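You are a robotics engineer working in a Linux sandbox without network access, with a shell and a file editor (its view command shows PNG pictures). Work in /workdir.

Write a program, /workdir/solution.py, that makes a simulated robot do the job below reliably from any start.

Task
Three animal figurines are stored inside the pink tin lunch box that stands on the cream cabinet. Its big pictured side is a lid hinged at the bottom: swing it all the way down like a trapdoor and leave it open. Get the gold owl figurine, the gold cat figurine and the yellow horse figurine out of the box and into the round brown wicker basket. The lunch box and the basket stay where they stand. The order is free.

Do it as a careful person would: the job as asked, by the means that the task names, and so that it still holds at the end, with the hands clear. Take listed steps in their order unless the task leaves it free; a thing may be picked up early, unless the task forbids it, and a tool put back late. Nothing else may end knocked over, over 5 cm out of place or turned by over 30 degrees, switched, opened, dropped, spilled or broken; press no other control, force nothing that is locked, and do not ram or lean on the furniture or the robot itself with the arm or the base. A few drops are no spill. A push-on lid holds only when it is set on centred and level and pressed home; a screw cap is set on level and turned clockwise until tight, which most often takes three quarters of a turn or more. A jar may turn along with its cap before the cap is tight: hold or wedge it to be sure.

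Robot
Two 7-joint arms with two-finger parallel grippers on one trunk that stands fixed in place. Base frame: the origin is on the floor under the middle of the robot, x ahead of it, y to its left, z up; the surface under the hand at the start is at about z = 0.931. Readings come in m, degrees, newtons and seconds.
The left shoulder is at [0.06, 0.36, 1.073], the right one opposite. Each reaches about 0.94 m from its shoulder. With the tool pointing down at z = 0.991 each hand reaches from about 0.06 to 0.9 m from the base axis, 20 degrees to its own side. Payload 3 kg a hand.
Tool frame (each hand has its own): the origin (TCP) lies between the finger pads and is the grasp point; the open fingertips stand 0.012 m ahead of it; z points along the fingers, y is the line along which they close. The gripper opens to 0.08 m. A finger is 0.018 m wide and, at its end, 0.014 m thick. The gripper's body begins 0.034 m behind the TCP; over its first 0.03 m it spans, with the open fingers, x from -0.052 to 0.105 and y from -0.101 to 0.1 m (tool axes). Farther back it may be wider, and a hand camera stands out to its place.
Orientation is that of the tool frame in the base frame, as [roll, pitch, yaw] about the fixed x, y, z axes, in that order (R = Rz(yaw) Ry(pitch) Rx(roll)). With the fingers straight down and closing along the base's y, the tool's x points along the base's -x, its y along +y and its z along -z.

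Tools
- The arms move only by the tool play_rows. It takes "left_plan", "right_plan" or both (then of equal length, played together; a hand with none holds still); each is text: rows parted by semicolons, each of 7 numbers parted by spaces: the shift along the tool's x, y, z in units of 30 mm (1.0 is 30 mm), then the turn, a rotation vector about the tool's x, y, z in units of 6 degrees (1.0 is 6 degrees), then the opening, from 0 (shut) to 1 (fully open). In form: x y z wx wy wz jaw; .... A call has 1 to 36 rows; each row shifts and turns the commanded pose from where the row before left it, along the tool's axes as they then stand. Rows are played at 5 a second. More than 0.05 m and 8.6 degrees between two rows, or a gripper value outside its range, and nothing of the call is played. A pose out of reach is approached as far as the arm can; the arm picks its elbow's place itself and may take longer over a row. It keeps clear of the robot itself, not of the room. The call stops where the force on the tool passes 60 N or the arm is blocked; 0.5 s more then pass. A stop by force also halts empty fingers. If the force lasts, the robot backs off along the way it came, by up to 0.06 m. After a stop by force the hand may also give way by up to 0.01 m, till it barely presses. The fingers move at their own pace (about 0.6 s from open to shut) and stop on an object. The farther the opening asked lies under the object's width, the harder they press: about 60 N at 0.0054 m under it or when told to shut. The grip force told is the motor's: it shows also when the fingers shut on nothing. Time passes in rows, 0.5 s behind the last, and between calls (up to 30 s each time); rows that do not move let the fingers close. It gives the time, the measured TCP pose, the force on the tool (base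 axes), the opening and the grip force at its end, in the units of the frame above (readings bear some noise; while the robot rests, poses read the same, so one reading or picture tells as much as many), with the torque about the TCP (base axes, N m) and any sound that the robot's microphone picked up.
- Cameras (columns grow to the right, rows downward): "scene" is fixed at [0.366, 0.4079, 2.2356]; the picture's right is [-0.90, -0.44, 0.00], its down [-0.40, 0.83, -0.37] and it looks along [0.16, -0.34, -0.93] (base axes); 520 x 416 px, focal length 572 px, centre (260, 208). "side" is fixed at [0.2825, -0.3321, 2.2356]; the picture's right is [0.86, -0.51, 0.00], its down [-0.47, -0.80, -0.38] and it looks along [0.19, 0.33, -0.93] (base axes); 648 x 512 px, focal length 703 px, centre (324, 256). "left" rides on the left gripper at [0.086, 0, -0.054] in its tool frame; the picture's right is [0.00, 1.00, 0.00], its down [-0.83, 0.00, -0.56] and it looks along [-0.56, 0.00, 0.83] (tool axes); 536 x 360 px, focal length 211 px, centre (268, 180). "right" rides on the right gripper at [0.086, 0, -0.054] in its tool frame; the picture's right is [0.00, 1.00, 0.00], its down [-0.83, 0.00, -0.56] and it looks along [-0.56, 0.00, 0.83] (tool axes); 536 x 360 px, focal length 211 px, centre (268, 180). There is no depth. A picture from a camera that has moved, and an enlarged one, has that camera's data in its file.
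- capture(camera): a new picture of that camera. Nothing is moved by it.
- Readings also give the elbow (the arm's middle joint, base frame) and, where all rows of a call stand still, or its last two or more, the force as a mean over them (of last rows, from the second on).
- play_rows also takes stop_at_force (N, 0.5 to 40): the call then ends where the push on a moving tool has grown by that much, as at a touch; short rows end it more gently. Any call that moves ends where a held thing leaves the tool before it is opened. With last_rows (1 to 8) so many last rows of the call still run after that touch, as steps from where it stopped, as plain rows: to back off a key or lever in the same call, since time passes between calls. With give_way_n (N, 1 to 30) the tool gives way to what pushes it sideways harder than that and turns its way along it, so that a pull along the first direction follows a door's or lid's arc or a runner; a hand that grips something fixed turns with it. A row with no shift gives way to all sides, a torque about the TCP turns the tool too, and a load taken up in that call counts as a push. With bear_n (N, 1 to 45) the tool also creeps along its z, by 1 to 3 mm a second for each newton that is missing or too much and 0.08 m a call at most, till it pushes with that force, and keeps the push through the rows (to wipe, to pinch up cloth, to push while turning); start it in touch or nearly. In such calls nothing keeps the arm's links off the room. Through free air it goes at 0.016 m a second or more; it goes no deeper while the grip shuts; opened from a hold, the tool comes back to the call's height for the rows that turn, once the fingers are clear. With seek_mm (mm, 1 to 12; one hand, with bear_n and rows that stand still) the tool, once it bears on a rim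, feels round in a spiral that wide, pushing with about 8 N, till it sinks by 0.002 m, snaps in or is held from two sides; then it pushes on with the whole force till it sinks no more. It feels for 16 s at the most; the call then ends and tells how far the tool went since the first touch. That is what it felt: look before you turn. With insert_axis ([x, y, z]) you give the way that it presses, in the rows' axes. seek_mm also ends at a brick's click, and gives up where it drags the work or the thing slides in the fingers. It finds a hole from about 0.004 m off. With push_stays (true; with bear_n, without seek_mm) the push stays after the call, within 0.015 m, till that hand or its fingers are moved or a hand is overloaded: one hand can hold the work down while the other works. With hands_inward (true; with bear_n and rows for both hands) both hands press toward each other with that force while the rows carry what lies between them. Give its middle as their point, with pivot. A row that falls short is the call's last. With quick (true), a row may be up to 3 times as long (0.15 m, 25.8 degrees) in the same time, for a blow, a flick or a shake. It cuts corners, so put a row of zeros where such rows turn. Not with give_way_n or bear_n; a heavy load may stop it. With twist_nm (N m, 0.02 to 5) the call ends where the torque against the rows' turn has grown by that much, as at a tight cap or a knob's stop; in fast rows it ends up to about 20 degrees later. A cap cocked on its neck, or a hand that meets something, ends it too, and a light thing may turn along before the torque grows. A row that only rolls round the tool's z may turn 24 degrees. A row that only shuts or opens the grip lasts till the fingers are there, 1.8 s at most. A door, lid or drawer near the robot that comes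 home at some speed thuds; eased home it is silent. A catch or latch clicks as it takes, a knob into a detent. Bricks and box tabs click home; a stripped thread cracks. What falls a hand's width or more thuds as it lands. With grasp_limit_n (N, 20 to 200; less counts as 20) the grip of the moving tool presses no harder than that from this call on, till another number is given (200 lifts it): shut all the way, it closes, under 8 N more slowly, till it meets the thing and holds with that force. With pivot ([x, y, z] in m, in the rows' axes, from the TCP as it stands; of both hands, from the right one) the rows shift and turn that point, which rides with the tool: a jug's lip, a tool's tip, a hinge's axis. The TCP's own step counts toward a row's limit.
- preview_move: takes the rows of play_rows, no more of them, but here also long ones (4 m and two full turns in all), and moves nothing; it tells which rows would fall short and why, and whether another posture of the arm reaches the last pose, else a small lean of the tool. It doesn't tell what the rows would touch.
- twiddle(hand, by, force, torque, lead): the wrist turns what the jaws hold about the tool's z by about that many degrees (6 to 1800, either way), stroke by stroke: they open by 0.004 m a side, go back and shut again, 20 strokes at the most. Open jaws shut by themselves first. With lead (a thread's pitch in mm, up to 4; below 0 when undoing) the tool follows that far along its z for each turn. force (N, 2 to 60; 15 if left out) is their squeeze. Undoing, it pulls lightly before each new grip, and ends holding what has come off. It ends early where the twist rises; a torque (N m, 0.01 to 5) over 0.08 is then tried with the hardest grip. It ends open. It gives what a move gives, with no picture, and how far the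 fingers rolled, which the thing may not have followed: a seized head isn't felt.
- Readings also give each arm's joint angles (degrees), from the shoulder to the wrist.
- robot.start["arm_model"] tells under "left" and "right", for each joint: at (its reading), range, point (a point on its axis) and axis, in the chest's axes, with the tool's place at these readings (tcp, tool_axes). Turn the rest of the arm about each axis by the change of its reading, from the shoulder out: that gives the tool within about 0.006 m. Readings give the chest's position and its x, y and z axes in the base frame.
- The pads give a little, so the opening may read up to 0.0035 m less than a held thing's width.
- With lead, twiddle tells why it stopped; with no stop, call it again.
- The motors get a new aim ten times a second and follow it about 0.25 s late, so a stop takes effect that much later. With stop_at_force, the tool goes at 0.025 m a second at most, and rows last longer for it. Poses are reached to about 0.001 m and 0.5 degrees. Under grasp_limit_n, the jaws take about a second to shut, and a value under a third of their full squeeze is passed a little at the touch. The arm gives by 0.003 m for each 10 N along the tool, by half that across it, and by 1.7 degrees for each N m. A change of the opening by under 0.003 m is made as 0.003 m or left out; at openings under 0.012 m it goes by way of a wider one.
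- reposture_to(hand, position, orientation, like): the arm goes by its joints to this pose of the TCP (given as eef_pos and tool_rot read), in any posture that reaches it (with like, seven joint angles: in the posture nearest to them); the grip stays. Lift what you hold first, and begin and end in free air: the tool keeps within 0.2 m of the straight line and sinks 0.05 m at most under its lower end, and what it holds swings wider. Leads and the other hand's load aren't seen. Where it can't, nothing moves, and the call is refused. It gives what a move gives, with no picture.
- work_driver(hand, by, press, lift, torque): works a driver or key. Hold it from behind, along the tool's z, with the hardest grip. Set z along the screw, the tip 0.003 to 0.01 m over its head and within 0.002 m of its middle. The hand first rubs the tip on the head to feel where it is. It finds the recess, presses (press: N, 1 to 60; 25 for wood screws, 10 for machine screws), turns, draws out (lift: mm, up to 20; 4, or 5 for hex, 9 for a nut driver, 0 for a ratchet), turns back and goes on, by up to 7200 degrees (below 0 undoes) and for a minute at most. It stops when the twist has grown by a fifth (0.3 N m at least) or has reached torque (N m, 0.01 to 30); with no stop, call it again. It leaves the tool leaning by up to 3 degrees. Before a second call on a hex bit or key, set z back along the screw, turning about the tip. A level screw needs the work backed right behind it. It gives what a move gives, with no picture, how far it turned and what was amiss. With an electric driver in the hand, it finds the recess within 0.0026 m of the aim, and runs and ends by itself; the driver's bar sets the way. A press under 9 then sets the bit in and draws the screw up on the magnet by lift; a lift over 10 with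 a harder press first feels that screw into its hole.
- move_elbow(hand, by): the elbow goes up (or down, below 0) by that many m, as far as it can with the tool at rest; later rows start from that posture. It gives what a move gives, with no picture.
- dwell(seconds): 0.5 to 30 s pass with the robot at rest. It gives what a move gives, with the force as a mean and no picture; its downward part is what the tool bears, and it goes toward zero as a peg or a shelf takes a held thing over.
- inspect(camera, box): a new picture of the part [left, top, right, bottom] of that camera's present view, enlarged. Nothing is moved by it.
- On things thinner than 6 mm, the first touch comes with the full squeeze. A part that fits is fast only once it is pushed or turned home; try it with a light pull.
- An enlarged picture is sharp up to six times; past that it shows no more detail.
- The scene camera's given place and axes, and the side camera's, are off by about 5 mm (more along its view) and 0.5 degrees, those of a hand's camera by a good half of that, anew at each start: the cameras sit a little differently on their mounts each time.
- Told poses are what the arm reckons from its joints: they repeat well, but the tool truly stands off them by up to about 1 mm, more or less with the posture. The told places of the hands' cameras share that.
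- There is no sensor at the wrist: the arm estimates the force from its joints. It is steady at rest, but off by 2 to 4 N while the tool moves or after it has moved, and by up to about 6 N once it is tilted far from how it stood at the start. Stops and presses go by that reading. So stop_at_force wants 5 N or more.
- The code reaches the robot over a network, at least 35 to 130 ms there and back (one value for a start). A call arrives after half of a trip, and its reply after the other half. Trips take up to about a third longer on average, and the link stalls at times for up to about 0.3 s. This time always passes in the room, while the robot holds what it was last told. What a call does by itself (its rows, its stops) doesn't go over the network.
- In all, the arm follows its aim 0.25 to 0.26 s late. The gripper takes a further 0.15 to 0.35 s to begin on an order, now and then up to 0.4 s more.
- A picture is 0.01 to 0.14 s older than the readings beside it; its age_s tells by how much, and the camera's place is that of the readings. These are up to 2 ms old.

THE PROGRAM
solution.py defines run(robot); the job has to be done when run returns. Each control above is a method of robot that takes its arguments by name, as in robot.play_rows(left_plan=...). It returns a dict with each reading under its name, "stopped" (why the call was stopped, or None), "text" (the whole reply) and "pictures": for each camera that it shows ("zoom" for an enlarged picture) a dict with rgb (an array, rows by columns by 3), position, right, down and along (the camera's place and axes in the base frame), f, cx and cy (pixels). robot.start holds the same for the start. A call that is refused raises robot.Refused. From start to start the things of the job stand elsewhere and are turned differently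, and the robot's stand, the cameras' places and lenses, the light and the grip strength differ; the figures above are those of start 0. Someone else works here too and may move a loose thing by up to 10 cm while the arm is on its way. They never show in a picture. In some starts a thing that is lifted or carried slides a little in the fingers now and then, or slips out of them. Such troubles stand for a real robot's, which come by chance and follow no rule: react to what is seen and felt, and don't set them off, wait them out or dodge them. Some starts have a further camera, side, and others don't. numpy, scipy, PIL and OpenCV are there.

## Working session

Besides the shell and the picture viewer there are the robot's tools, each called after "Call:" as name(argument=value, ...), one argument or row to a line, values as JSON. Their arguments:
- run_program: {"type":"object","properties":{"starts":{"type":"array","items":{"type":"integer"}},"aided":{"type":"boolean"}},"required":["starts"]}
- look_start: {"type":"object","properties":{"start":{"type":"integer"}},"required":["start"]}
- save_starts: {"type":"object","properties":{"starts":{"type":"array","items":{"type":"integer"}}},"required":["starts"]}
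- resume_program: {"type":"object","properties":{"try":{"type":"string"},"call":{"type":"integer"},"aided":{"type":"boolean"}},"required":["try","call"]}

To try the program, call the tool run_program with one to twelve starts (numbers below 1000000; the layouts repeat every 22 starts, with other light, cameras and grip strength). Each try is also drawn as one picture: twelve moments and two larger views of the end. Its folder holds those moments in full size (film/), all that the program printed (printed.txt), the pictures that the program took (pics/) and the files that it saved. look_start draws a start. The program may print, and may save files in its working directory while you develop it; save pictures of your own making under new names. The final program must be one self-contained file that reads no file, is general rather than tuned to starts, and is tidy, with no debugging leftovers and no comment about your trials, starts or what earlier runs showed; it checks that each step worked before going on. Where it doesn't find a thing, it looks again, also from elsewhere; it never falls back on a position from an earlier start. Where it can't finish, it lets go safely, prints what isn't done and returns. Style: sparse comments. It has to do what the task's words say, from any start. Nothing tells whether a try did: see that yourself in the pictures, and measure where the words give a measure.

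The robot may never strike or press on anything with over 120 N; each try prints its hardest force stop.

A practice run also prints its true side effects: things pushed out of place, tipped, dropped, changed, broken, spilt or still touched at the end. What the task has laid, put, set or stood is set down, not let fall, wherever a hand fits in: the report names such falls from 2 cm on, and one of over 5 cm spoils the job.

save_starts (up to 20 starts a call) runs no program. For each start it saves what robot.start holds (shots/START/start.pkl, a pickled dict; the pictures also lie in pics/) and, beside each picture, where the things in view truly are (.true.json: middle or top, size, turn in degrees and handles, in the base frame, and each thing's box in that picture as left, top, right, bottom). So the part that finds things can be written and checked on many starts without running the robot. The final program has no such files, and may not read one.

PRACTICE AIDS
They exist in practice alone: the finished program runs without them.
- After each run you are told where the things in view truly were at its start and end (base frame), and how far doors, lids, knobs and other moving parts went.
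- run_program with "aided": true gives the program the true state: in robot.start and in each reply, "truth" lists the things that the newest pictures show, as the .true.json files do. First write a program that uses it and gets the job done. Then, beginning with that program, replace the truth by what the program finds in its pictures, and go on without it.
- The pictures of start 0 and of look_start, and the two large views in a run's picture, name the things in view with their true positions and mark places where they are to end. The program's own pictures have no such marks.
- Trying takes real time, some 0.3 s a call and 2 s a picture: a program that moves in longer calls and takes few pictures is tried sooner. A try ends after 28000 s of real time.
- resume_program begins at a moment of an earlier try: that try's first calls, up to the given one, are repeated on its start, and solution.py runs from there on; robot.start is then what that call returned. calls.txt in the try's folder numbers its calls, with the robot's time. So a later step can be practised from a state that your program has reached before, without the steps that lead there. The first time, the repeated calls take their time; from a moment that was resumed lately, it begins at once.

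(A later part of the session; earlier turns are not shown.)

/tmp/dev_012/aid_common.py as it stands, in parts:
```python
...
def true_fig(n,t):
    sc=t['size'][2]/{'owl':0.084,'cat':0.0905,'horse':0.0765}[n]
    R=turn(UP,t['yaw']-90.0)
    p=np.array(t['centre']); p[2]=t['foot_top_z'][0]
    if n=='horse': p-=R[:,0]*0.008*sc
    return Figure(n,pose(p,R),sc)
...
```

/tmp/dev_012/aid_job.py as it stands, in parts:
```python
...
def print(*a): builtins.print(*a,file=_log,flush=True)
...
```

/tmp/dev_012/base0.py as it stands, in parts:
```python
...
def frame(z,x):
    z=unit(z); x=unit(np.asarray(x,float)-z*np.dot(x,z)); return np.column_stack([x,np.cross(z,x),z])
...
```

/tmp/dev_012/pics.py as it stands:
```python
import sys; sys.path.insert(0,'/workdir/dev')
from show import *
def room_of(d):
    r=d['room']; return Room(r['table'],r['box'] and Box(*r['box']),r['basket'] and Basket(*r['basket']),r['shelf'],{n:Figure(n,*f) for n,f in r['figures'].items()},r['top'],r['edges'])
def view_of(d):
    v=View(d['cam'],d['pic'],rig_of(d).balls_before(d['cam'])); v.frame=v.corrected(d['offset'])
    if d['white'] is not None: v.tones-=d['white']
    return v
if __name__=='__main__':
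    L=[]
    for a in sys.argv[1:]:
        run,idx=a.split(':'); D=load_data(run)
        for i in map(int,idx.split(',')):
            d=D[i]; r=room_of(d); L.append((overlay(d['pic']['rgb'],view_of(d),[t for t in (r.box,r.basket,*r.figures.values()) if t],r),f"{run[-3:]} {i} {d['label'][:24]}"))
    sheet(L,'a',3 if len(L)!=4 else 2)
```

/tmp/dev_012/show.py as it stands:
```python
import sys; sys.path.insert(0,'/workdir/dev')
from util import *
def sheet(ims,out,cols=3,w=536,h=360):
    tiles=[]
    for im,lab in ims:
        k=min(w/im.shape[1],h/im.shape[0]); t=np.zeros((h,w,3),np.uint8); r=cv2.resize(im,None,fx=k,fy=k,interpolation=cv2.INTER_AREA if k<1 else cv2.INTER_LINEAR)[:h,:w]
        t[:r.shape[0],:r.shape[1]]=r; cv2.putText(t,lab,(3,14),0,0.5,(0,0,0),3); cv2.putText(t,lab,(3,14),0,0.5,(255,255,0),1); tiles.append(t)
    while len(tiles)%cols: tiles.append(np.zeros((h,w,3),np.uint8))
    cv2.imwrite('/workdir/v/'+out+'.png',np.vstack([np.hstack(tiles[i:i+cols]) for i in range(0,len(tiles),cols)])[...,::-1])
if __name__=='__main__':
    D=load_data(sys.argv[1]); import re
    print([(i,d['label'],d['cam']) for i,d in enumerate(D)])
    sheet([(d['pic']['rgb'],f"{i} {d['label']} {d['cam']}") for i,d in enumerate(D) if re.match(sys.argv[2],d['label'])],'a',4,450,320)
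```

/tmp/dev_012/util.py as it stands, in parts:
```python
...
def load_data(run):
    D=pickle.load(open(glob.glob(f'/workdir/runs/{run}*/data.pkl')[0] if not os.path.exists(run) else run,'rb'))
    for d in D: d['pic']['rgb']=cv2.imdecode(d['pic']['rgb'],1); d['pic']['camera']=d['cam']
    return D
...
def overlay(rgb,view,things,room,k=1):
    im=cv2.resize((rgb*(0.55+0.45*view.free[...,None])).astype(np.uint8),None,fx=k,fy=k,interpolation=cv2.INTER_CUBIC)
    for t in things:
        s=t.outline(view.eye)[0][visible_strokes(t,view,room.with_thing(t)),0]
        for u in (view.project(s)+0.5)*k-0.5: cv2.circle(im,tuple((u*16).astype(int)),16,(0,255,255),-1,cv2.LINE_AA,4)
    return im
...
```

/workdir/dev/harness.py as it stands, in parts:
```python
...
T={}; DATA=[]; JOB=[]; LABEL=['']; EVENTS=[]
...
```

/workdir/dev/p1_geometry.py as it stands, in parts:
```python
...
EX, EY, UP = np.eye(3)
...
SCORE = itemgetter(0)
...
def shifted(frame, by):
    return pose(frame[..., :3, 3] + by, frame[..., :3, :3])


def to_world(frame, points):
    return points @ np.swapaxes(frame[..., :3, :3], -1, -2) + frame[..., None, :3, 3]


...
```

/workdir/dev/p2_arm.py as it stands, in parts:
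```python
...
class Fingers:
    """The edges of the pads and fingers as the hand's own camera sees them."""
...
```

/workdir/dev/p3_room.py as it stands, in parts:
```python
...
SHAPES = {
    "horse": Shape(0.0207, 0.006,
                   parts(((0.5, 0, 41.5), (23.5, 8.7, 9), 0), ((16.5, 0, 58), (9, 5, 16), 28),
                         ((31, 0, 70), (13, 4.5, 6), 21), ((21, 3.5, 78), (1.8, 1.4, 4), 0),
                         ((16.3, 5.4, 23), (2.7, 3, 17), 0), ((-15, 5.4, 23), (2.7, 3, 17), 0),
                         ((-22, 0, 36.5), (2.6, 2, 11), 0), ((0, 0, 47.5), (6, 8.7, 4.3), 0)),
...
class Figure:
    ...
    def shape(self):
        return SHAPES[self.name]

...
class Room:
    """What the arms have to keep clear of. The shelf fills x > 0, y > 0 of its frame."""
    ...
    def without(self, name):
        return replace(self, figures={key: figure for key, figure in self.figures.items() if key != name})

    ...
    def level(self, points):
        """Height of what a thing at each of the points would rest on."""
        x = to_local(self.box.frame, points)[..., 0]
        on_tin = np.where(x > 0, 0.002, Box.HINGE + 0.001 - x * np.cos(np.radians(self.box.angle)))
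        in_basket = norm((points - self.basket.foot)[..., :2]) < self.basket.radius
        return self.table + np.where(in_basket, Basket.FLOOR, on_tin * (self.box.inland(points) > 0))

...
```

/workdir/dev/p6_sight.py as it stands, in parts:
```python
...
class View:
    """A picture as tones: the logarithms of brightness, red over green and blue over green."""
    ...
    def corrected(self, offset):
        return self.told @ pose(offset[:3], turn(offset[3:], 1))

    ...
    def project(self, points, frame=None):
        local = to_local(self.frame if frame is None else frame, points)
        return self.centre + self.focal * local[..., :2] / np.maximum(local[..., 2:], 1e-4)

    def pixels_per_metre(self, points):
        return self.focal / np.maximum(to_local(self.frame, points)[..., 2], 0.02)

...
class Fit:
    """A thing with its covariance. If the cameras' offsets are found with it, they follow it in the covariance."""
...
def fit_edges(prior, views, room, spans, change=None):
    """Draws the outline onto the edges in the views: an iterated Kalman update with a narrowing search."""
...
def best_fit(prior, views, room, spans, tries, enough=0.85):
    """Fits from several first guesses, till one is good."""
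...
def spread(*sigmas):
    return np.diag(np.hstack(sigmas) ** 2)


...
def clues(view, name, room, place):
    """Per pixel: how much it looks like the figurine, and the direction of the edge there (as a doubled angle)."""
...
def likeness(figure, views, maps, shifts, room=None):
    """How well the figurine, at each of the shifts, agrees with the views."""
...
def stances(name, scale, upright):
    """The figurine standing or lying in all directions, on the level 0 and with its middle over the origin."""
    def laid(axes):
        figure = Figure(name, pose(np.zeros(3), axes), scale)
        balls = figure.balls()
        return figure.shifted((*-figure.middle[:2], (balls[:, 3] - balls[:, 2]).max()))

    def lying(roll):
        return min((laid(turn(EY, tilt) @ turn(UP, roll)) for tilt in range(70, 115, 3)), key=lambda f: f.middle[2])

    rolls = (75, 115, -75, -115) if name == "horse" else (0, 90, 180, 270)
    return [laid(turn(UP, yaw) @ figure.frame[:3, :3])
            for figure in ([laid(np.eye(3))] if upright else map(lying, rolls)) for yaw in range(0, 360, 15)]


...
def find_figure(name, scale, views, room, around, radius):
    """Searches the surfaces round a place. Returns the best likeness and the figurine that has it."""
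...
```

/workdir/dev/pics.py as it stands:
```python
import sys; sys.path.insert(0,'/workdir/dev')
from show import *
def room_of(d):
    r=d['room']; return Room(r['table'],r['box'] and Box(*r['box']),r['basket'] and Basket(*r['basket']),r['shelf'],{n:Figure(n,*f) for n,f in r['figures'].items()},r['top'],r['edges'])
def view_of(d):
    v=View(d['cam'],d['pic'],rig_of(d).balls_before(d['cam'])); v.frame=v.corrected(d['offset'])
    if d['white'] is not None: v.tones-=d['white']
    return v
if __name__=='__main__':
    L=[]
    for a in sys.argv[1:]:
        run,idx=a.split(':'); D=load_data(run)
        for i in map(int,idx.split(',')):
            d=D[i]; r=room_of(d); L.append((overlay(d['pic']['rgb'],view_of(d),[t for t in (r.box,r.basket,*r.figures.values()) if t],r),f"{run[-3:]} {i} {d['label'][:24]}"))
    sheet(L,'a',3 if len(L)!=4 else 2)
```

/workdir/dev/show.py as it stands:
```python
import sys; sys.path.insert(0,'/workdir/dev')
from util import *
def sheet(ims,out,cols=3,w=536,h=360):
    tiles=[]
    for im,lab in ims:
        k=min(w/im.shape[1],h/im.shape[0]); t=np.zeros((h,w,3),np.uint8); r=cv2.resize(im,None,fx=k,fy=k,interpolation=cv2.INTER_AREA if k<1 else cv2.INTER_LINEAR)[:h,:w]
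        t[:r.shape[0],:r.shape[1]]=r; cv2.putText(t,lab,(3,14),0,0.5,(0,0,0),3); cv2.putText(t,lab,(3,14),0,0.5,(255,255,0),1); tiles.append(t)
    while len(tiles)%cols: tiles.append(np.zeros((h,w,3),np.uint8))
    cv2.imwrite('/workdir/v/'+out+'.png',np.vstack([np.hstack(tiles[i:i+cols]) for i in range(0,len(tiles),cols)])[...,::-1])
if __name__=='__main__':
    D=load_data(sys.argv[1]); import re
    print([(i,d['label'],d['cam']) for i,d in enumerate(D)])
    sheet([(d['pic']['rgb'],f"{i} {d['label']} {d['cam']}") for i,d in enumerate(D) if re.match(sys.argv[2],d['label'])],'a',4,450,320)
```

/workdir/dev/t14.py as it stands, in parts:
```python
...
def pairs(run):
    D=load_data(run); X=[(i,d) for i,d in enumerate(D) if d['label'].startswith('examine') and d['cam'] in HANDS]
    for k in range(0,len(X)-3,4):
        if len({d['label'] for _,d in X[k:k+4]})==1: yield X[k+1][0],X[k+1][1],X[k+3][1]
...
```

```bash
cd /workdir/dev && cat > t15.py <<'EOF'
from t14 import *
# show find_figure results on recorded pairs: run:name:i,j
L=[]
for arg in sys.argv[1:]:
    run,name,idx=arg.split(':'); P=list(pairs(run))
    if not idx: print([(i,a['label'][-5:]) for i,a,b in P]); continue
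    for k in map(int,idx.split(',')):
        i,a,b=P[k]; place,radius=eval(a['label'][8:],{'array':np.array}); room=room_of(b); target=np.append(place[:2],room.table+0.045)
        V=[view_of(a),view_of(b)]; s,f=find_figure(name,1.0,V,room,target,radius)
        for d,v in zip((a,b),V):
            im=overlay(d['pic']['rgb'],v,[f],room); c=v.project(np.array(d['truth'][name+' figurine']['centre'])).astype(int); r=int(0.07*v.pixels_per_metre(target))
            L.append((im[max(c[1]-r,0):c[1]+r,max(c[0]-r,0):c[0]+r],f'{run[-2:]} {k} {s:.2f}'))
if L: sheet(L,'a',4,400,400)
EOF
export OMP_NUM_THREADS=1; python t15.py 016_start61:horse:1,2,3,4
```

```text
(no output)
```

View /workdir/v/a.png

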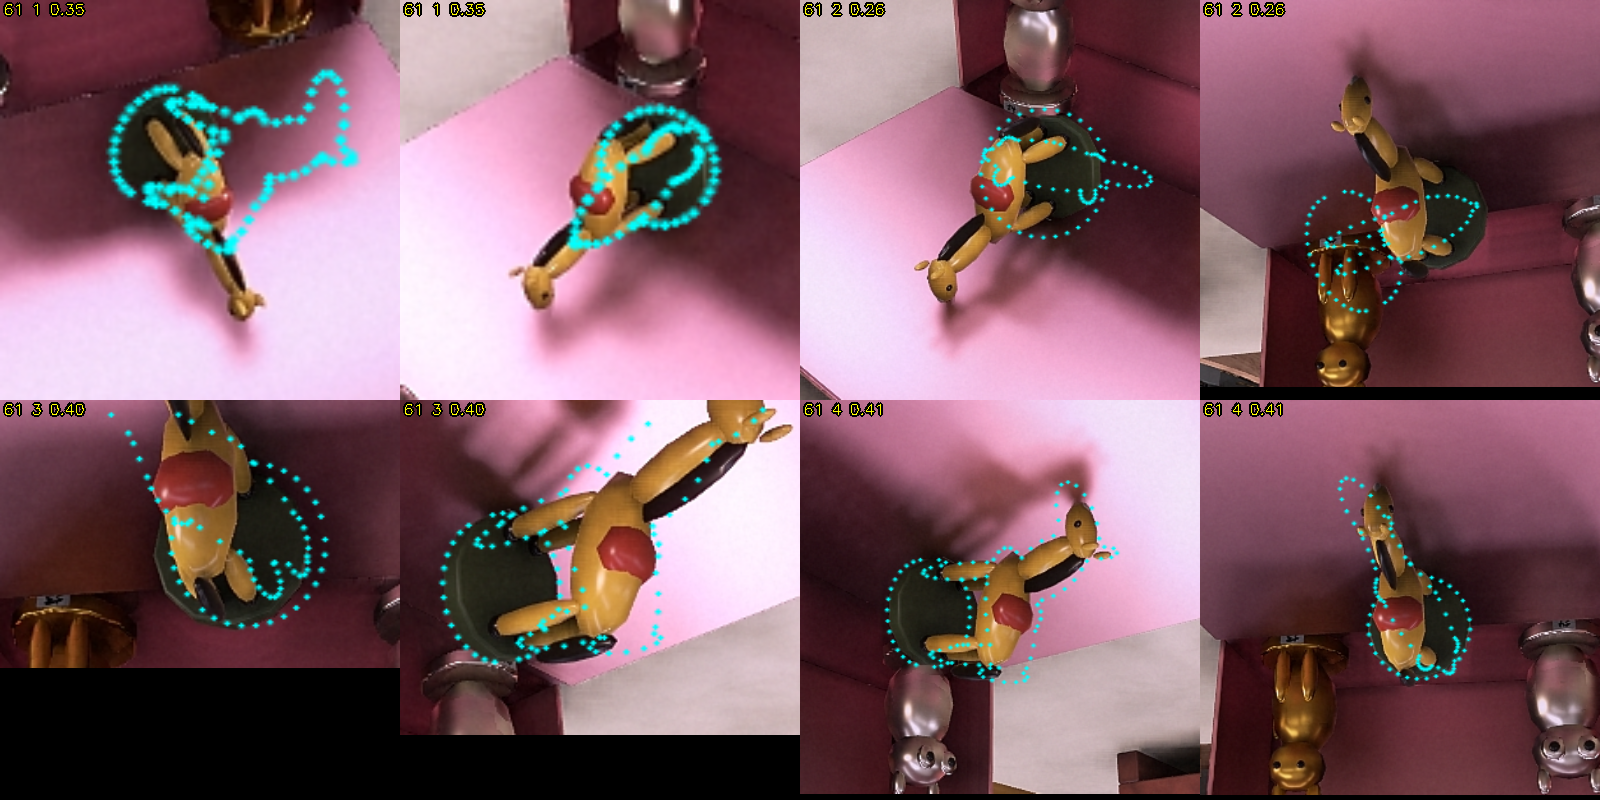

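```bash
cd /workdir/dev && sed -i 's/rolls = (75, 115, -75, -115) if name == "horse" else (0, 90, 180, 270)/rolls = range(0, 360, 30 if name == "horse" else 90)/' p6_sight.py && export OMP_NUM_THREADS=1 && time python t15.py 016_start61:horse:1,2,3,4 013_start61:horse:2,6
```

```text
real	0m48.888s
user	0m48.397s
sys	0m0.374s
```

View /workdir/v/a.png

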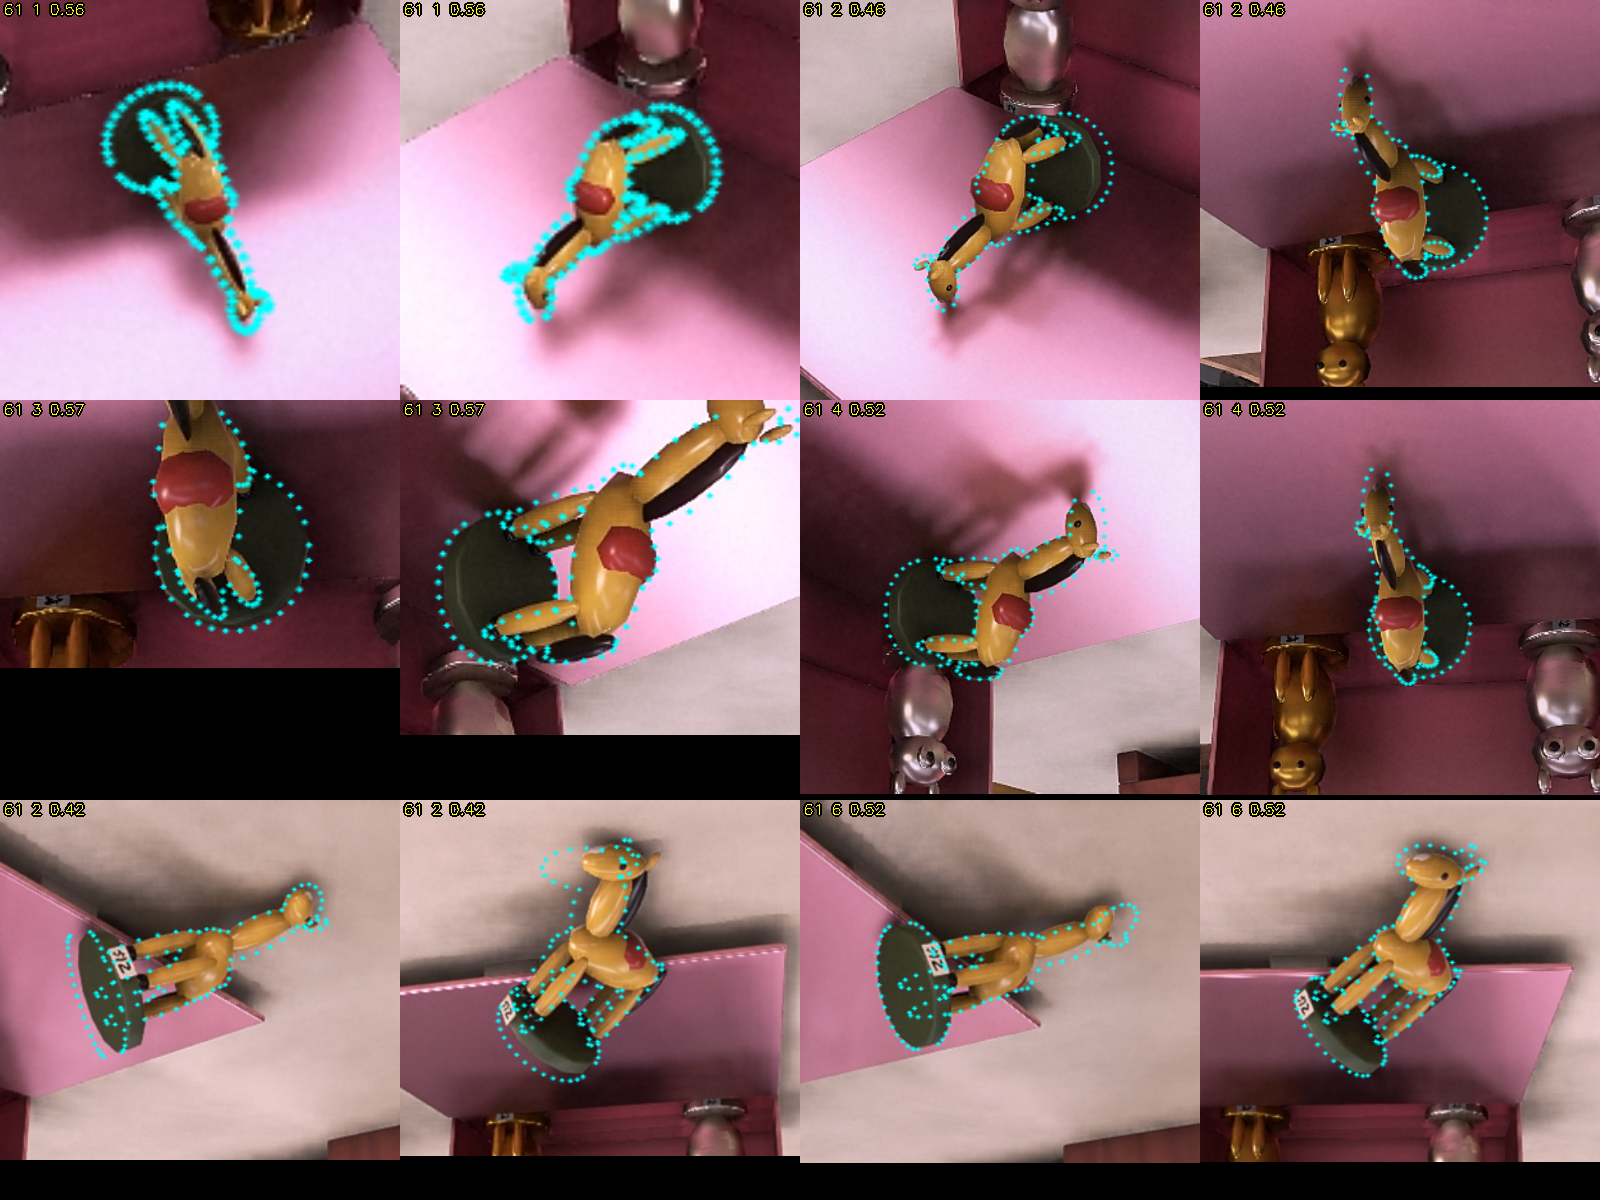

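```bash
cd /workdir/dev && cat > /tmp/s.py <<'EOF'
import sys; sys.path.insert(0,'/workdir/dev')
from pics import *
for run in sorted(os.path.basename(r) for r in glob.glob('/workdir/runs/016_*')+glob.glob('/workdir/runs/012_*')):
    D=load_data(run); T=[d['truth'] for d in D if all(n+' figurine' in d['truth'] for n in SHAPES)][0]
    est={}
    for d in D:
        for n,f in d['room']['figures'].items():
            if not est.get(n) or est[n][-1]!=round(float(f[1]),3): est.setdefault(n,[]).append(round(float(f[1]),3))
    print(run,int(run[9:])%22,[(n,T[n+' figurine']['size'],round(true_fig(n,T[n+' figurine']).scale,3),est.get(n,[])[:1]+est.get(n,[])[-1:]) for n in SHAPES])
EOF
python /tmp/s.py | sed 's/[(),'"'"']//g'
```

```text
012_start48 4 [horse [0.044 0.066 0.078] 1.02 [1.006 1.006] cat [0.05 0.047 0.093] 1.028 [1.014 1.014] owl [0.044 0.042 0.086] 1.024 [1.006 1.006]]
012_start49 5 [horse [0.043 0.063 0.076] 0.993 [1.004 0.999] cat [0.048 0.046 0.09] 0.994 [1.007 1.006] owl [0.043 0.04 0.083] 0.988 [1.008 1.001]]
012_start50 6 [horse [0.043 0.064 0.076] 0.993 [1.006 1.002] cat [0.048 0.046 0.09] 0.994 [1.011 1.006] owl [0.043 0.041 0.084] 1.0 [1.011 1.005]]
012_start51 7 [horse [0.041 0.061 0.073] 0.954 [1.0 0.992] cat [0.046 0.044 0.086] 0.95 [0.991 0.981] owl [0.041 0.039 0.08] 0.952 [0.988 0.988]]
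012_start52 8 [horse [0.042 0.063 0.075] 0.98 [1.0 1.0] cat [0.047 0.045 0.089] 0.983 [0.992 0.985] owl [0.042 0.04 0.082] 0.976 [0.991 0.988]]
012_start53 9 [horse [0.044 0.065 0.078] 1.02 [1.004 0.997] cat [0.049 0.047 0.092] 1.017 [1.01 1.015] owl [0.044 0.041 0.085] 1.012 [1.007 1.007]]
012_start55 11 [horse [0.042 0.063 0.075] 0.98 [0.999 0.991] cat [0.047 0.045 0.088] 0.972 [0.999 0.99] owl [0.042 0.04 0.082] 0.976 [0.996 0.996]]
012_start56 12 [horse [0.042 0.062 0.074] 0.967 [0.988 0.988] cat [0.047 0.044 0.088] 0.972 [0.994 0.994] owl [0.042 0.04 0.081] 0.964 [0.989 0.989]]
012_start57 13 [horse [0.043 0.064 0.076] 0.993 [0.996 0.996] cat [0.048 0.046 0.09] 0.994 [1.002 1.001] owl [0.043 0.041 0.084] 1.0 [0.999 1.001]]
012_start58 14 [horse [0.044 0.065 0.078] 1.02 [1.01 1.01] cat [0.049 0.047 0.092] 1.017 [1.016 1.019] owl [0.044 0.042 0.086] 1.024 [1.016 1.021]]
012_start59 15 [horse [0.043 0.064 0.076] 0.993 [1.004 0.995] cat [0.048 0.046 0.09] 0.994 [1.008 0.995] owl [0.043 0.041 0.084] 1.0 [1.007 1.001]]
012_start60 16 [horse [0.043 0.063 0.076] 0.993 [0.993 0.993] cat [0.048 0.045 0.09] 0.994 [0.996 0.993] owl [0.043 0.04 0.083] 0.988 [0.996 0.99]]
016_start48 4 [horse [0.044 0.066 0.078] 1.02 [1.001 0.996] cat [0.05 0.047 0.093] 1.028 [0.998 1.011] owl [0.044 0.042 0.086] 1.024 [1.001 1.002]]
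016_start58 14 [horse [0.044 0.065 0.078] 1.02 [1.011 1.011] cat [0.049 0.047 0.092] 1.017 [1.014 1.017] owl [0.044 0.042 0.086] 1.024 [1.008 1.011]]
016_start60 16 [horse [0.043 0.063 0.076] 0.993 [0.993 0.983] cat [0.048 0.045 0.09] 0.994 [0.996 0.969] owl [0.043 0.04 0.083] 0.988 [0.995 0.995]]
016_start61 17 [horse [0.041 0.061 0.073] 0.954 [0.991 0.942] cat [0.046 0.044 0.086] 0.95 [0.991 0.959] owl [0.041 0.039 0.08] 0.952 [0.989 0.943]]
016_start65 21 [horse [0.044 0.065 0.078] 1.02 [1.002 1.015] cat [0.049 0.047 0.092] 1.017 [1.014 1.018] owl [0.044 0.042 0.086] 1.024 [1.013 1.008]]
016_start66 0 [horse [0.043 0.064 0.077] 1.007 [1.007 0.988] cat [0.048 0.046 0.091] 1.006 [1.008 1.009] owl [0.043 0.041 0.084] 1.0 [1.007 1.011]]
016_start67 1 [horse [0.042 0.063 0.075] 0.98 [0.989 0.989] cat [0.047 0.045 0.089] 0.983 [0.994 0.994] owl [0.042 0.04 0.082] 0.976 [0.997 0.997]]
016_start68 2 [horse [0.043 0.064 0.077] 1.007 [1.0 0.997] cat [0.049 0.046 0.091] 1.006 [1.009 1.008] owl [0.043 0.041 0.085] 1.012 [1.005 1.005]]
016_start69 3 [horse [0.041 0.061 0.073] 0.954 [0.99 0.986] cat [0.046 0.044 0.086] 0.95 [0.992 0.986] owl [0.041 0.039 0.08] 0.952 [0.993 0.993]]
016_start70 4 [horse [0.044 0.066 0.078] 1.02 [0.999 1.001] cat [0.05 0.047 0.093] 1.028 [1.014 1.016] owl [0.044 0.042 0.086] 1.024 [1.003 1.003]]
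```

```bash
cd /workdir/dev && cat > t16.py <<'EOF'
from t14 import *
runs=sorted(os.path.basename(r) for r in glob.glob('/workdir/runs/016_*')+glob.glob('/workdir/runs/013_*'))[int(sys.argv[1])::2]
def ref(figure,views,maps,room,sig,spans=(0.004, 0.003, 0.003, 0.002)):
    covariance = spread(0.006, 0.006, 0.0007, 1, 1, 15, sig)
    covariance[3:6, 3:6] += 200 * np.outer(figure.frame[:3, 2], figure.frame[:3, 2])
    figure = fit_edges(Fit(figure, covariance), views, room, spans).thing
    return likeness(figure, views, maps, np.zeros((1, 3)), room.without(figure.name))[0], figure
for run in runs:
    i,a,b=next(pairs(run)); place,radius=eval(a['label'][8:],{'array':np.array}); room=room_of(b); target=np.append(place[:2],room.table+0.045)
    V=[view_of(a),view_of(b)]
    for name in sorted(SHAPES):
        g=true_fig(name,b['truth'][name+' figurine']); s,f=find_figure(name,1.0,V,room,target,radius); maps=[clues(v,name,room,target) for v in V]
        head=lambda f:to_world(f.frame,f.scale*np.array([f.shape.grips[0].point]))[0]
        f0=replace(f,frame=shifted(f.frame,(room.level(f.middle)-f.frame[2,3])*UP))
        R=[(s,f),ref(replace(f0,scale=1.0),V,maps,room,0.03),max((ref(replace(f0,scale=k),V,maps,room,0.012) for k in (0.94,0.97,1,1.03,1.06)),key=SCORE)]
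        print(run[4:],name[:3],'%.3f'%g.scale,' | '.join('%.2f %+.1f%% %s'%(s,100*(f.scale-g.scale),((head(f)-head(g))*1000).round(1)) for s,f in R),flush=True)
        room.figures[name]=R[2][1]
EOF
export OMP_NUM_THREADS=1; (timeout 570 python t16.py 0 > /tmp/a.txt 2>&1 & timeout 570 python t16.py 1 > /tmp/b.txt 2>&1 & wait); cat /tmp/a.txt /tmp/b.txt | cut -c1-260
```

```text
start52 cat 0.983 0.74 +0.7% [-1.  -0.1 -0.5] | 0.75 +0.2% [-0.9 -0.1 -0.6] | 0.75 -0.7% [-0.8 -0.1 -1. ]
start52 hor 0.980 0.61 +1.1% [-1.9 -1.  -0.2] | 0.67 -0.1% [-2.  -1.1 -0.4] | 0.68 -2.2% [-1.7 -1.  -1.1]
start52 owl 0.976 0.64 +1.3% [-1.3 -0.5  0.1] | 0.64 +0.9% [-1.3 -0.5 -0.1] | 0.64 +1.4% [-1.4 -0.6  0.1]
start58 cat 1.017 0.76 -0.6% [-0.4 -1.  -0.1] | 0.77 +0.0% [-0.5 -1.   0.1] | 0.77 +0.7% [-0.6 -1.   0.2]
start58 hor 1.020 0.72 -1.2% [-1.3 -0.7 -0.8] | 0.73 -0.9% [-1.2 -0.6 -0.6] | 0.73 -1.2% [-1.1 -0.6 -0.7]
start58 owl 1.024 0.65 -1.7% [-0.3 -0.7 -1.3] | 0.66 -1.3% [-0.  -0.8 -1.1] | 0.66 -0.3% [ 0.3 -0.8 -0.9]
start60 cat 0.994 0.77 -0.1% [-0.2  0.  -0.7] | 0.77 -0.2% [-0.3  0.1 -0.7] | 0.77 -1.3% [-0.1  0.  -1. ]
start60 hor 0.993 0.61 -0.1% [-2.   0.3 -0.4] | 0.62 -0.5% [-1.9  0.3 -0.4] | 0.63 -1.3% [-1.8  0.3 -0.7]
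start60 owl 0.988 0.62 +0.6% [ 0.1  0.5 -0.5] | 0.62 +0.2% [ 0.1  0.5 -0.5] | 0.62 -0.6% [ 0.   0.5 -0.8]
start64 cat 0.983 0.77 +1.4% [ 0.1 -0.1 -1.7] | 0.77 +1.4% [-0.  -0.1 -1.7] | 0.77 +1.5% [-0.1 -0.  -1.6]
start64 hor 0.980 0.71 +1.6% [-1.1  0.5 -1.1] | 0.72 +1.2% [-1.1  0.5 -1.1] | 0.74 +0.1% [-0.8  0.4 -1.3]
start64 owl 0.988 0.66 +1.1% [ 0.4  0.7 -1.6] | 0.66 +0.9% [ 0.4  0.7 -1.7] | 0.66 +1.1% [ 0.4  0.7 -1.6]
start48 cat 1.028 0.61 -1.6% [ 0.1  0.4 -2.7] | 0.63 +0.3% [ 0.2  0.3 -1.9] | 0.70 +2.7% [-0.  -0.1 -0.2]
start48 hor 1.020 0.58 -2.0% [ 2.  -0.9  0.6] | 0.48 -2.4% [ 2.2 -1.4 -1.8] | 0.49 +1.1% [ 2.  -0.9  0.5]
start48 owl 1.024 0.41 -2.4% [ 4.5  0.2 -3.5] | 0.44 -2.3% [ 3.5  0.5 -3.2] | 0.45 +1.0% [ 3.4  0.3 -1.1]
start60 cat 0.994 0.74 +0.2% [-0.2  0.3 -0.5] | 0.74 -0.1% [-0.3  0.3 -0.6] | 0.75 -1.1% [-0.3  0.3 -0.8]
start60 hor 0.993 0.59 +0.0% [-2.1  0.4 -0.4] | 0.60 -0.5% [-1.9  0.5 -0.4] | 0.61 -1.2% [-1.8  0.5 -0.6]
start60 owl 0.988 0.62 +0.7% [-0.   0.7 -0.4] | 0.62 +0.5% [-0.   0.7 -0.5] | 0.62 +0.8% [ 0.   0.7 -0.4]
start65 cat 1.017 0.69 -0.2% [ 0.4 -1.5 -1.2] | 0.71 +1.2% [-0.1 -1.6 -0.5] | 0.71 +1.6% [-0.1 -1.6 -0.4]
start65 hor 1.020 0.58 -1.7% [-2.2 -1.3 -2.5] | 0.57 -1.8% [-2.6 -1.2 -2.9] | 0.60 +0.9% [-1.6 -1.  -0.5]
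start65 owl 1.024 0.58 -1.2% [ 0.7 -0.  -2. ] | 0.60 +0.2% [ 0.8 -0.1 -1.4] | 0.61 +0.8% [ 0.8  0.1 -1.1]
start67 cat 0.983 0.72 +1.1% [0.5 0.1 0.3] | 0.71 +0.1% [ 0.4  0.2 -0.2] | 0.71 +1.0% [0.5 0.2 0.2]
start67 hor 0.980 0.59 +0.5% [-2.1  0.  -0.2] | 0.62 -1.0% [-1.7  0.1 -0.6] | 0.63 -3.1% [-1.3  0.2 -1.4]
start67 owl 0.976 0.62 +2.1% [-1.   0.1  1. ] | 0.62 +1.8% [-1.   0.1  1. ] | 0.62 +2.1% [-1.   0.1  1.1]
start69 cat 0.950 0.69 +5.0% [-2.6 -1.2 -0.4] | 0.70 +4.9% [-2.4 -1.3 -0.5] | 0.71 +4.8% [-2.4 -1.3 -0.5]
start69 hor 0.954 0.48 +4.1% [-3.  -1.  -0.8] | 0.48 +3.2% [-2.7 -0.9 -0.9] | 0.52 +2.2% [-2.7 -1.  -1.4]
start69 owl 0.952 0.62 +3.9% [-1.  -0.5 -0.7] | 0.63 +3.3% [-1.1 -0.5 -0.8] | 0.64 +2.5% [-1.1 -0.6 -1. ]
start56 cat 0.972 0.73 +2.5% [ 0.1 -0.9 -0.6] | 0.73 +2.2% [-0.2 -1.  -0.7] | 0.72 +2.5% [-0.1 -0.9 -0.7]
start56 hor 0.967 0.52 +3.0% [-1.1 -0.4 -0.4] | 0.60 +1.2% [-1.2 -0.2 -0.8] | 0.62 +0.6% [-1.1 -0.2 -0.9]
start56 owl 0.964 0.64 +2.7% [ 1.3  0.7 -0.5] | 0.64 +2.1% [ 1.3  0.7 -0.6] | 0.64 +1.4% [ 1.3  0.7 -0.8]
start59 cat 0.994 0.70 +1.9% [ 0.9 -0.3 -1. ] | 0.70 +2.9% [ 0.7 -0.5 -0.6] | 0.71 +3.5% [ 0.7 -0.5 -0.4]
start59 hor 0.993 0.57 +0.6% [-1.9 -0.7 -2.3] | 0.56 +0.2% [-1.8 -0.6 -2.6] | 0.57 +0.6% [-2.  -0.6 -2.4]
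start59 owl 1.000 0.57 +0.9% [ 0.7  1.1 -1.5] | 0.58 +2.1% [ 0.5  0.8 -1. ] | 0.58 +2.8% [ 0.3  0.7 -0.9]
start61 cat 0.950 0.67 +4.3% [ 0.4 -0.6  0.3] | 0.68 +3.3% [ 0.2 -0.6  0. ] | 0.68 +2.4% [ 0.2 -0.6 -0.3]
start61 hor 0.954 0.47 +3.7% [-0.6 -0.3 -0.3] | 0.48 +2.9% [-0.5 -0.3 -0.5] | 0.49 -1.1% [-0.5 -0.5 -2.7]
start61 owl 0.952 0.57 +3.8% [ 0.6  0.  -0.1] | 0.57 +3.1% [ 0.6 -0.  -0.3] | 0.58 +2.2% [ 0.6 -0.  -0.3]
start65 cat 1.017 0.62 -0.8% [ 0.3 -1.3 -2. ] | 0.63 +0.7% [-0.2 -1.5 -1.5] | 0.68 +3.6% [ 0.1 -1.6  0.2]
start65 hor 1.020 0.53 -1.8% [-2.2 -1.6 -3.1] | 0.51 -2.3% [-2.6 -1.8 -3.8] | 0.56 +1.1% [-1.8 -1.1 -0.9]
start65 owl 1.024 0.57 -1.5% [ 1.9  0.3 -2.5] | 0.62 +0.8% [ 0.9  0.1 -1.3] | 0.62 +1.1% [ 0.9 -0.  -1.2]
start58 cat 1.017 0.69 -0.4% [-0. -1. -1.] | 0.72 +1.1% [-0.6 -1.  -0.4] | 0.71 +1.6% [-0.7 -0.9 -0.2]
start58 hor 1.020 0.70 -0.9% [-1.1 -0.5 -1. ] | 0.70 -0.4% [-1.1 -0.4 -0.8] | 0.71 -0.9% [-1.  -0.4 -1. ]
start58 owl 1.024 0.63 -1.9% [ 0.2 -0.3 -2.3] | 0.60 -2.5% [ 0.1 -0.  -3. ] | 0.66 +0.4% [ 0.1 -0.6 -1.1]
start61 cat 0.950 0.68 +4.2% [ 0.3 -0.2  0.2] | 0.70 +3.6% [ 0.1 -0.2  0.1] | 0.70 +2.3% [ 0.1 -0.2 -0.3]
start61 hor 0.954 0.47 +3.8% [-0.6  0.1 -0.3] | 0.47 +3.3% [-0.4  0.1 -0.4] | 0.52 -0.8% [-0.6 -0.1 -2.3]
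start61 owl 0.952 0.59 +3.6% [0.4 0.4 0.1] | 0.59 +2.9% [ 0.4  0.4 -0.1] | 0.60 +2.4% [ 0.4  0.4 -0.1]
start66 cat 1.006 0.80 +0.3% [ 1.2 -0.6 -3.3] | 0.81 +0.7% [ 0.8 -0.7 -3.2] | 0.81 +0.1% [ 0.9 -0.6 -3.5]
start66 hor 1.007 0.78 +0.1% [-0.8  0.8 -2.9] | 0.78 +0.4% [-0.7  0.8 -2.8] | 0.79 -1.6% [-0.3  0.9 -3.5]
start66 owl 1.000 0.38 -0.1% [ 25.4  39.4 -48.7] | 0.13 -0.3% [ 27.4  36.2 -68.7] | 0.16 +3.1% [ 26.7  36.3 -68.7]
start68 cat 1.006 0.66 +1.1% [ 4.   0.1 -2. ] | 0.66 +3.1% [ 3.6  0.  -1.2] | 0.67 +3.1% [ 3.1 -0.2 -1. ]
start68 hor 1.007 0.50 -0.6% [ 1.6  2.1 -3.7] | 0.51 -0.8% [ 1.   1.5 -3.8] | 0.55 +2.9% [ 0.6  0.5 -1. ]
start68 owl 1.012 0.53 -0.8% [ 2.8  3.5 -3.5] | 0.52 -0.5% [ 2.9  3.2 -3.5] | 0.58 +3.9% [ 2.7  3.4 -1.1]
start70 cat 1.028 0.72 -1.4% [ 0.5  1.6 -1.5] | 0.75 +0.2% [ 0.2  1.5 -0.6] | 0.75 +0.6% [ 0.2  1.5 -0.6]
start70 hor 1.020 0.63 -1.9% [-1.8  0.3 -2.1] | 0.60 -2.5% [-2.   0.3 -2.9] | 0.66 +0.7% [-1.3  0.8 -0.1]
start70 owl 1.024 0.50 -2.1% [ 0.8  2.5 -2.4] | 0.50 -1.8% [ 0.7  2.4 -2.3] | 0.54 +1.3% [ 0.2  1.5 -0.1]
```

```bash
cd /workdir && for s in 66 48 68; do grep -m9 "Fingers\|^survey\|^take_box" runs/016_start$s/log.txt | cut -c1-170; grep -B14 -m1 "^find_figure" runs/016_start$s/log.txt | grep pic | tr '\n' ' '; echo; done; python dev/pics.py 016_start66:12,14 016_start48:2,12,14 016_start68:12
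```

```text
best_fit  0.0s Fingers share 1.00 n 60
best_fit  0.0s Fingers share 1.00 n 60
take_box  0.0s 0.90 box err [-3.1 -0.8 -0.2  0.2 -0.3 -0.5] true [0.733 0.187]
take_box  0.0s 0.91 box err [ 0.1  1.7 -3.  -0.2  0.7 -0.1] true [0.733 0.187] basket err [-2.7 -0.3 -0.2 -0.7  0.1] true [0.591, -0.178]
survey  4.8s box err [ 0.1  1.7 -3.  -0.2  0.7 -0.1] true [0.733 0.187] basket err [-1.8  0.1 -3.  -0.4  0.8] true [0.591, -0.178]
     pic 14 left zoom      pic 15 left       pic 16 left zoom      pic 17 scene       pic 18 side  
best_fit  0.1s Fingers share 1.00 n 60
best_fit  0.6s Fingers share 0.73 n 60
take_box  0.0s 0.85 box err [ 0.7  1.5  2.2  0.   2.4 -0.3] true [0.778 0.037]
best_fit  0.6s Fingers share 0.70 n 60
best_fit  0.6s Fingers share 0.68 n 60
take_box  0.0s 0.95 box err [-1.4  0.1 -1.2  0.3 -1.9 -0.1] true [0.778 0.037] basket err [-0.9 -0.3  2.2 -0.5  1. ] true [0.761, -0.239]
survey  7.1s box err [-1.4  0.1 -1.2  0.3 -1.9 -0.1] true [0.778 0.037] basket err [-1.   3.8 -1.2 -1.4 -4. ] true [0.761, -0.239]
best_fit  0.0s Fingers share 0.98 n 60
take_box  0.0s 0.96 box err [ 0.2  1.6  0.8 -0.1 -1.3 -0.8] true [0.779 0.037] basket err [-3.6  0.9 -1.2 -1.1 -0.2] true [0.761, -0.239]
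     pic 12 left zoom      pic 13 left       pic 14 left zoom      pic 15 scene       pic 16 side  
best_fit  0.0s Fingers share 0.98 n 60
best_fit  0.0s Fingers share 1.00 n 60
take_box  0.0s 0.84 box err [ 0.8  0.4 -0.   0.3  0.2 -0.3] true [0.592 0.171]
take_box  0.0s 0.86 box err [ 1.7 -0.4 -2.6  0.1  1.1 -0.2] true [0.592 0.171] basket err [ 0.8  1.2 -0.  -0.2 -2.1] true [0.551, -0.086]
survey  5.0s box err [ 1.7 -0.4 -2.6  0.1  1.1 -0.2] true [0.592 0.171] basket err [ 1.3 -1.  -2.6 -0.1 -0.1] true [0.551, -0.086]
     pic 11 left       pic 12 left zoom      pic 13 left       pic 14 left zoom 
```

View /workdir/v/a.png

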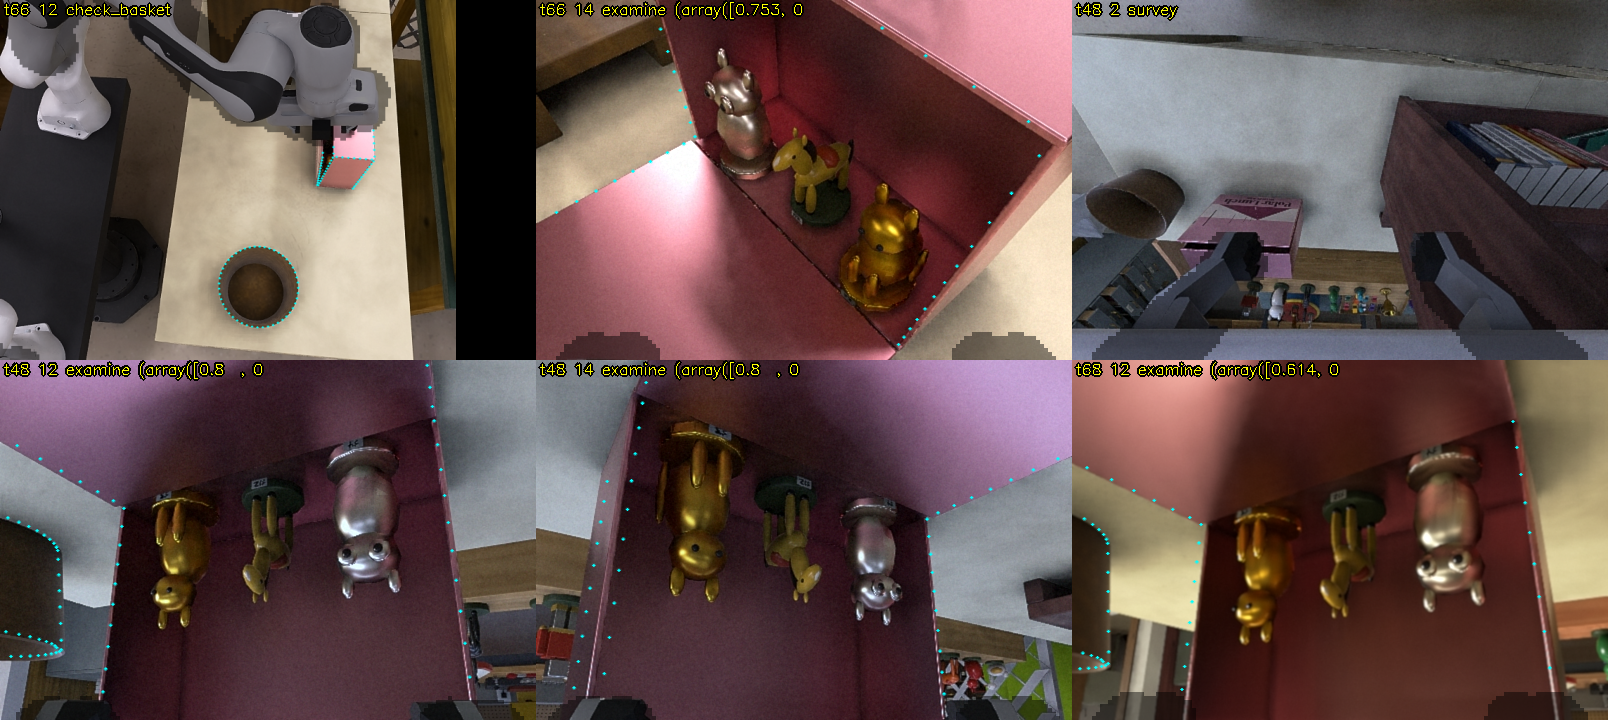

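```bash
cd /workdir/dev && cat > t13.py <<'EOF'
from pics import *
L=[]
doubt=spread([0.004, 0.004, 0.008, 0.6, 0.6, 0.4] * 2, [0.002, 0.002, 0.004, 0.2, 0.2, 0.2] * 2)
D=load_data('016_start48')
for i,d in enumerate(D[:11]):
    if d['cam']!='left' or d['pic']['f']>D[2]['pic']['f']*1.01: continue
    h=d['cam']; v=View(h,d['pic'],np.zeros((0,4)))
    pr=Fit(Fingers(d['tools'][h],d['w'][h]),block_diag(spread(0.0002),doubt),np.zeros((4,6)))
    f=best_fit(pr,[v],Room(0),(0.005,0.003,0.002,0.0015),80,0.95)
    print(i,d['pic']['rgb'].shape,' | %.2f %s'%(f.share,(f.offsets[v.index]*[1e3,1e3,1e3,1,1,1]).round(1)),(d['offset']*[1e3,1e3,1e3,1,1,1]).round(1))
    v.frame=v.corrected(f.offsets[v.index]); im=overlay((255*(d['pic']['rgb']/255)**0.6),v,[f.thing],Room(0)); H=im.shape[0]; L.append((im[H//2:],h))
print([(i,(d['offset']*[1e3,1e3,1e3,1,1,1]).round(1)) for i,d in enumerate(D[:40]) if d['cam']=='left'][::3])
sheet(L,'a',2,800,270)
EOF
OMP_NUM_THREADS=1 python t13.py; cat t12.py
```

```text
2 (360, 536, 3)  | 0.63 [ 1.7  1.9  2.2 -0.   0.  -0. ] [0. 0. 0. 0. 0. 0.]
4 (360, 536, 3)  | 0.65 [-0.3  3.9 -5.  -0.1 -0.  -0. ] [0. 0. 0. 0. 0. 0.]
6 (360, 536, 3)  | 0.71 [ 0.3 -2.6  7.   0.   0.  -0. ] [0. 0. 0. 0. 0. 0.]
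8 (360, 536, 3)  | 0.70 [ 1.7  2.3  2.4 -0.   0.  -0. ] [  2.2   3.3 -11.4  -0.1   0.   -0. ]
[(2, array([0., 0., 0., 0., 0., 0.])), (6, array([0., 0., 0., 0., 0., 0.])), (11, array([  2.2,   3.3, -11.4,  -0.1,   0. ,  -0. ])), (14, array([  2.2,   3.3, -11.4,  -0.1,   0. ,  -0. ])), (24, array([  2.2,   3.3, -11.4,  -0.1,   0. ,  -0. ])), (27, array([  2.2,   3.3, -11.4,  -0.1,   0. ,  -0. ])), (34, array([  2.4,   3.2, -11.4,  -0.2,  -0. ,   0. ])), (37, array([  2.4,   3.2, -11.4,  -0.2,  -0. ,   0. ]))]
from pics import *
tot=[]
for run in sorted(glob.glob('/workdir/runs/'+sys.argv[1])):
    D=load_data(run+'/data.pkl'); s=run[-11:]; n=0; OFF=None
    for i in range(len(D)-3):
        Q=D[i:i+4]
        if not all(d['label'].startswith('examine') and d['cam']==Q[0]['cam'] and d['cam'] in HANDS and d['label']==Q[0]['label'] for d in Q) or D[i-1]['label']==Q[0]['label']: continue
        n+=1
        if n>5: break
        V=[view_of(d) for d in Q]; room=room_of(Q[0]); T=Q[3]['truth']; off=np.zeros((4,6)); off[V[0].index]=Q[0]['offset']
        def err():
            E=[]
            for name in SHAPES:
                t=T.get(name+' figurine')
                if not t or t['tilt']>5: continue
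                f=true_fig(name,t); r=room.without(name)
                if not in_sight(f,V[1::2],r): continue
                sc,g=refine_figure(f,V[1::2],[clues(v,name,r,f.middle) for v in V[1::2]],r,0.004)
                E.append(g.middle-f.middle)
            return norm(np.mean(E,0))*1000 if E else np.nan
        e0=err(); f0=refit(room.box,spread(0.008, 0.005, 0.0005, 2, 0.001, 1),V[::2],room); b0=norm(box_err(f0.thing,true_box(T))[:2])
        doubt=spread([0.004, 0.004, 0.008, 0.6, 0.6, 0.4] * 2, [0.002, 0.002, 0.004, 0.2, 0.2, 0.2] * 2)
        d0=[d for d in D if d['cam']==Q[0]['cam']][0]; v=view_of(d0); v.free[:]=1
        ff=best_fit(Fit(Fingers(d0['tools'][d0['cam']],d0['w'][d0['cam']]),block_diag(spread(0.0002),doubt),np.zeros((4,6))),[v],Room(0),(0.005, 0.003, 0.002, 0.0015),12,0.95)
        fit=fit_edges(Fit(f0.thing,block_diag(spread(0.003,0.003,0.0005,1,0.001,1),ff.covariance[1:,1:]),off),V,room,NARROW[1:]); e1=err(); b1=norm(box_err(fit.thing,true_box(T))[:2])
        s+=' | %s fig %.1f>%.1f box %.1f>%.1f sh %.2f>%.2f'%(Q[0]['cam'][0],e0,e1,b0,b1,f0.share,fit.share); tot.append((e0,e1,b0,b1))
    print(s,flush=True)
print(np.nanmean(tot,0))
```

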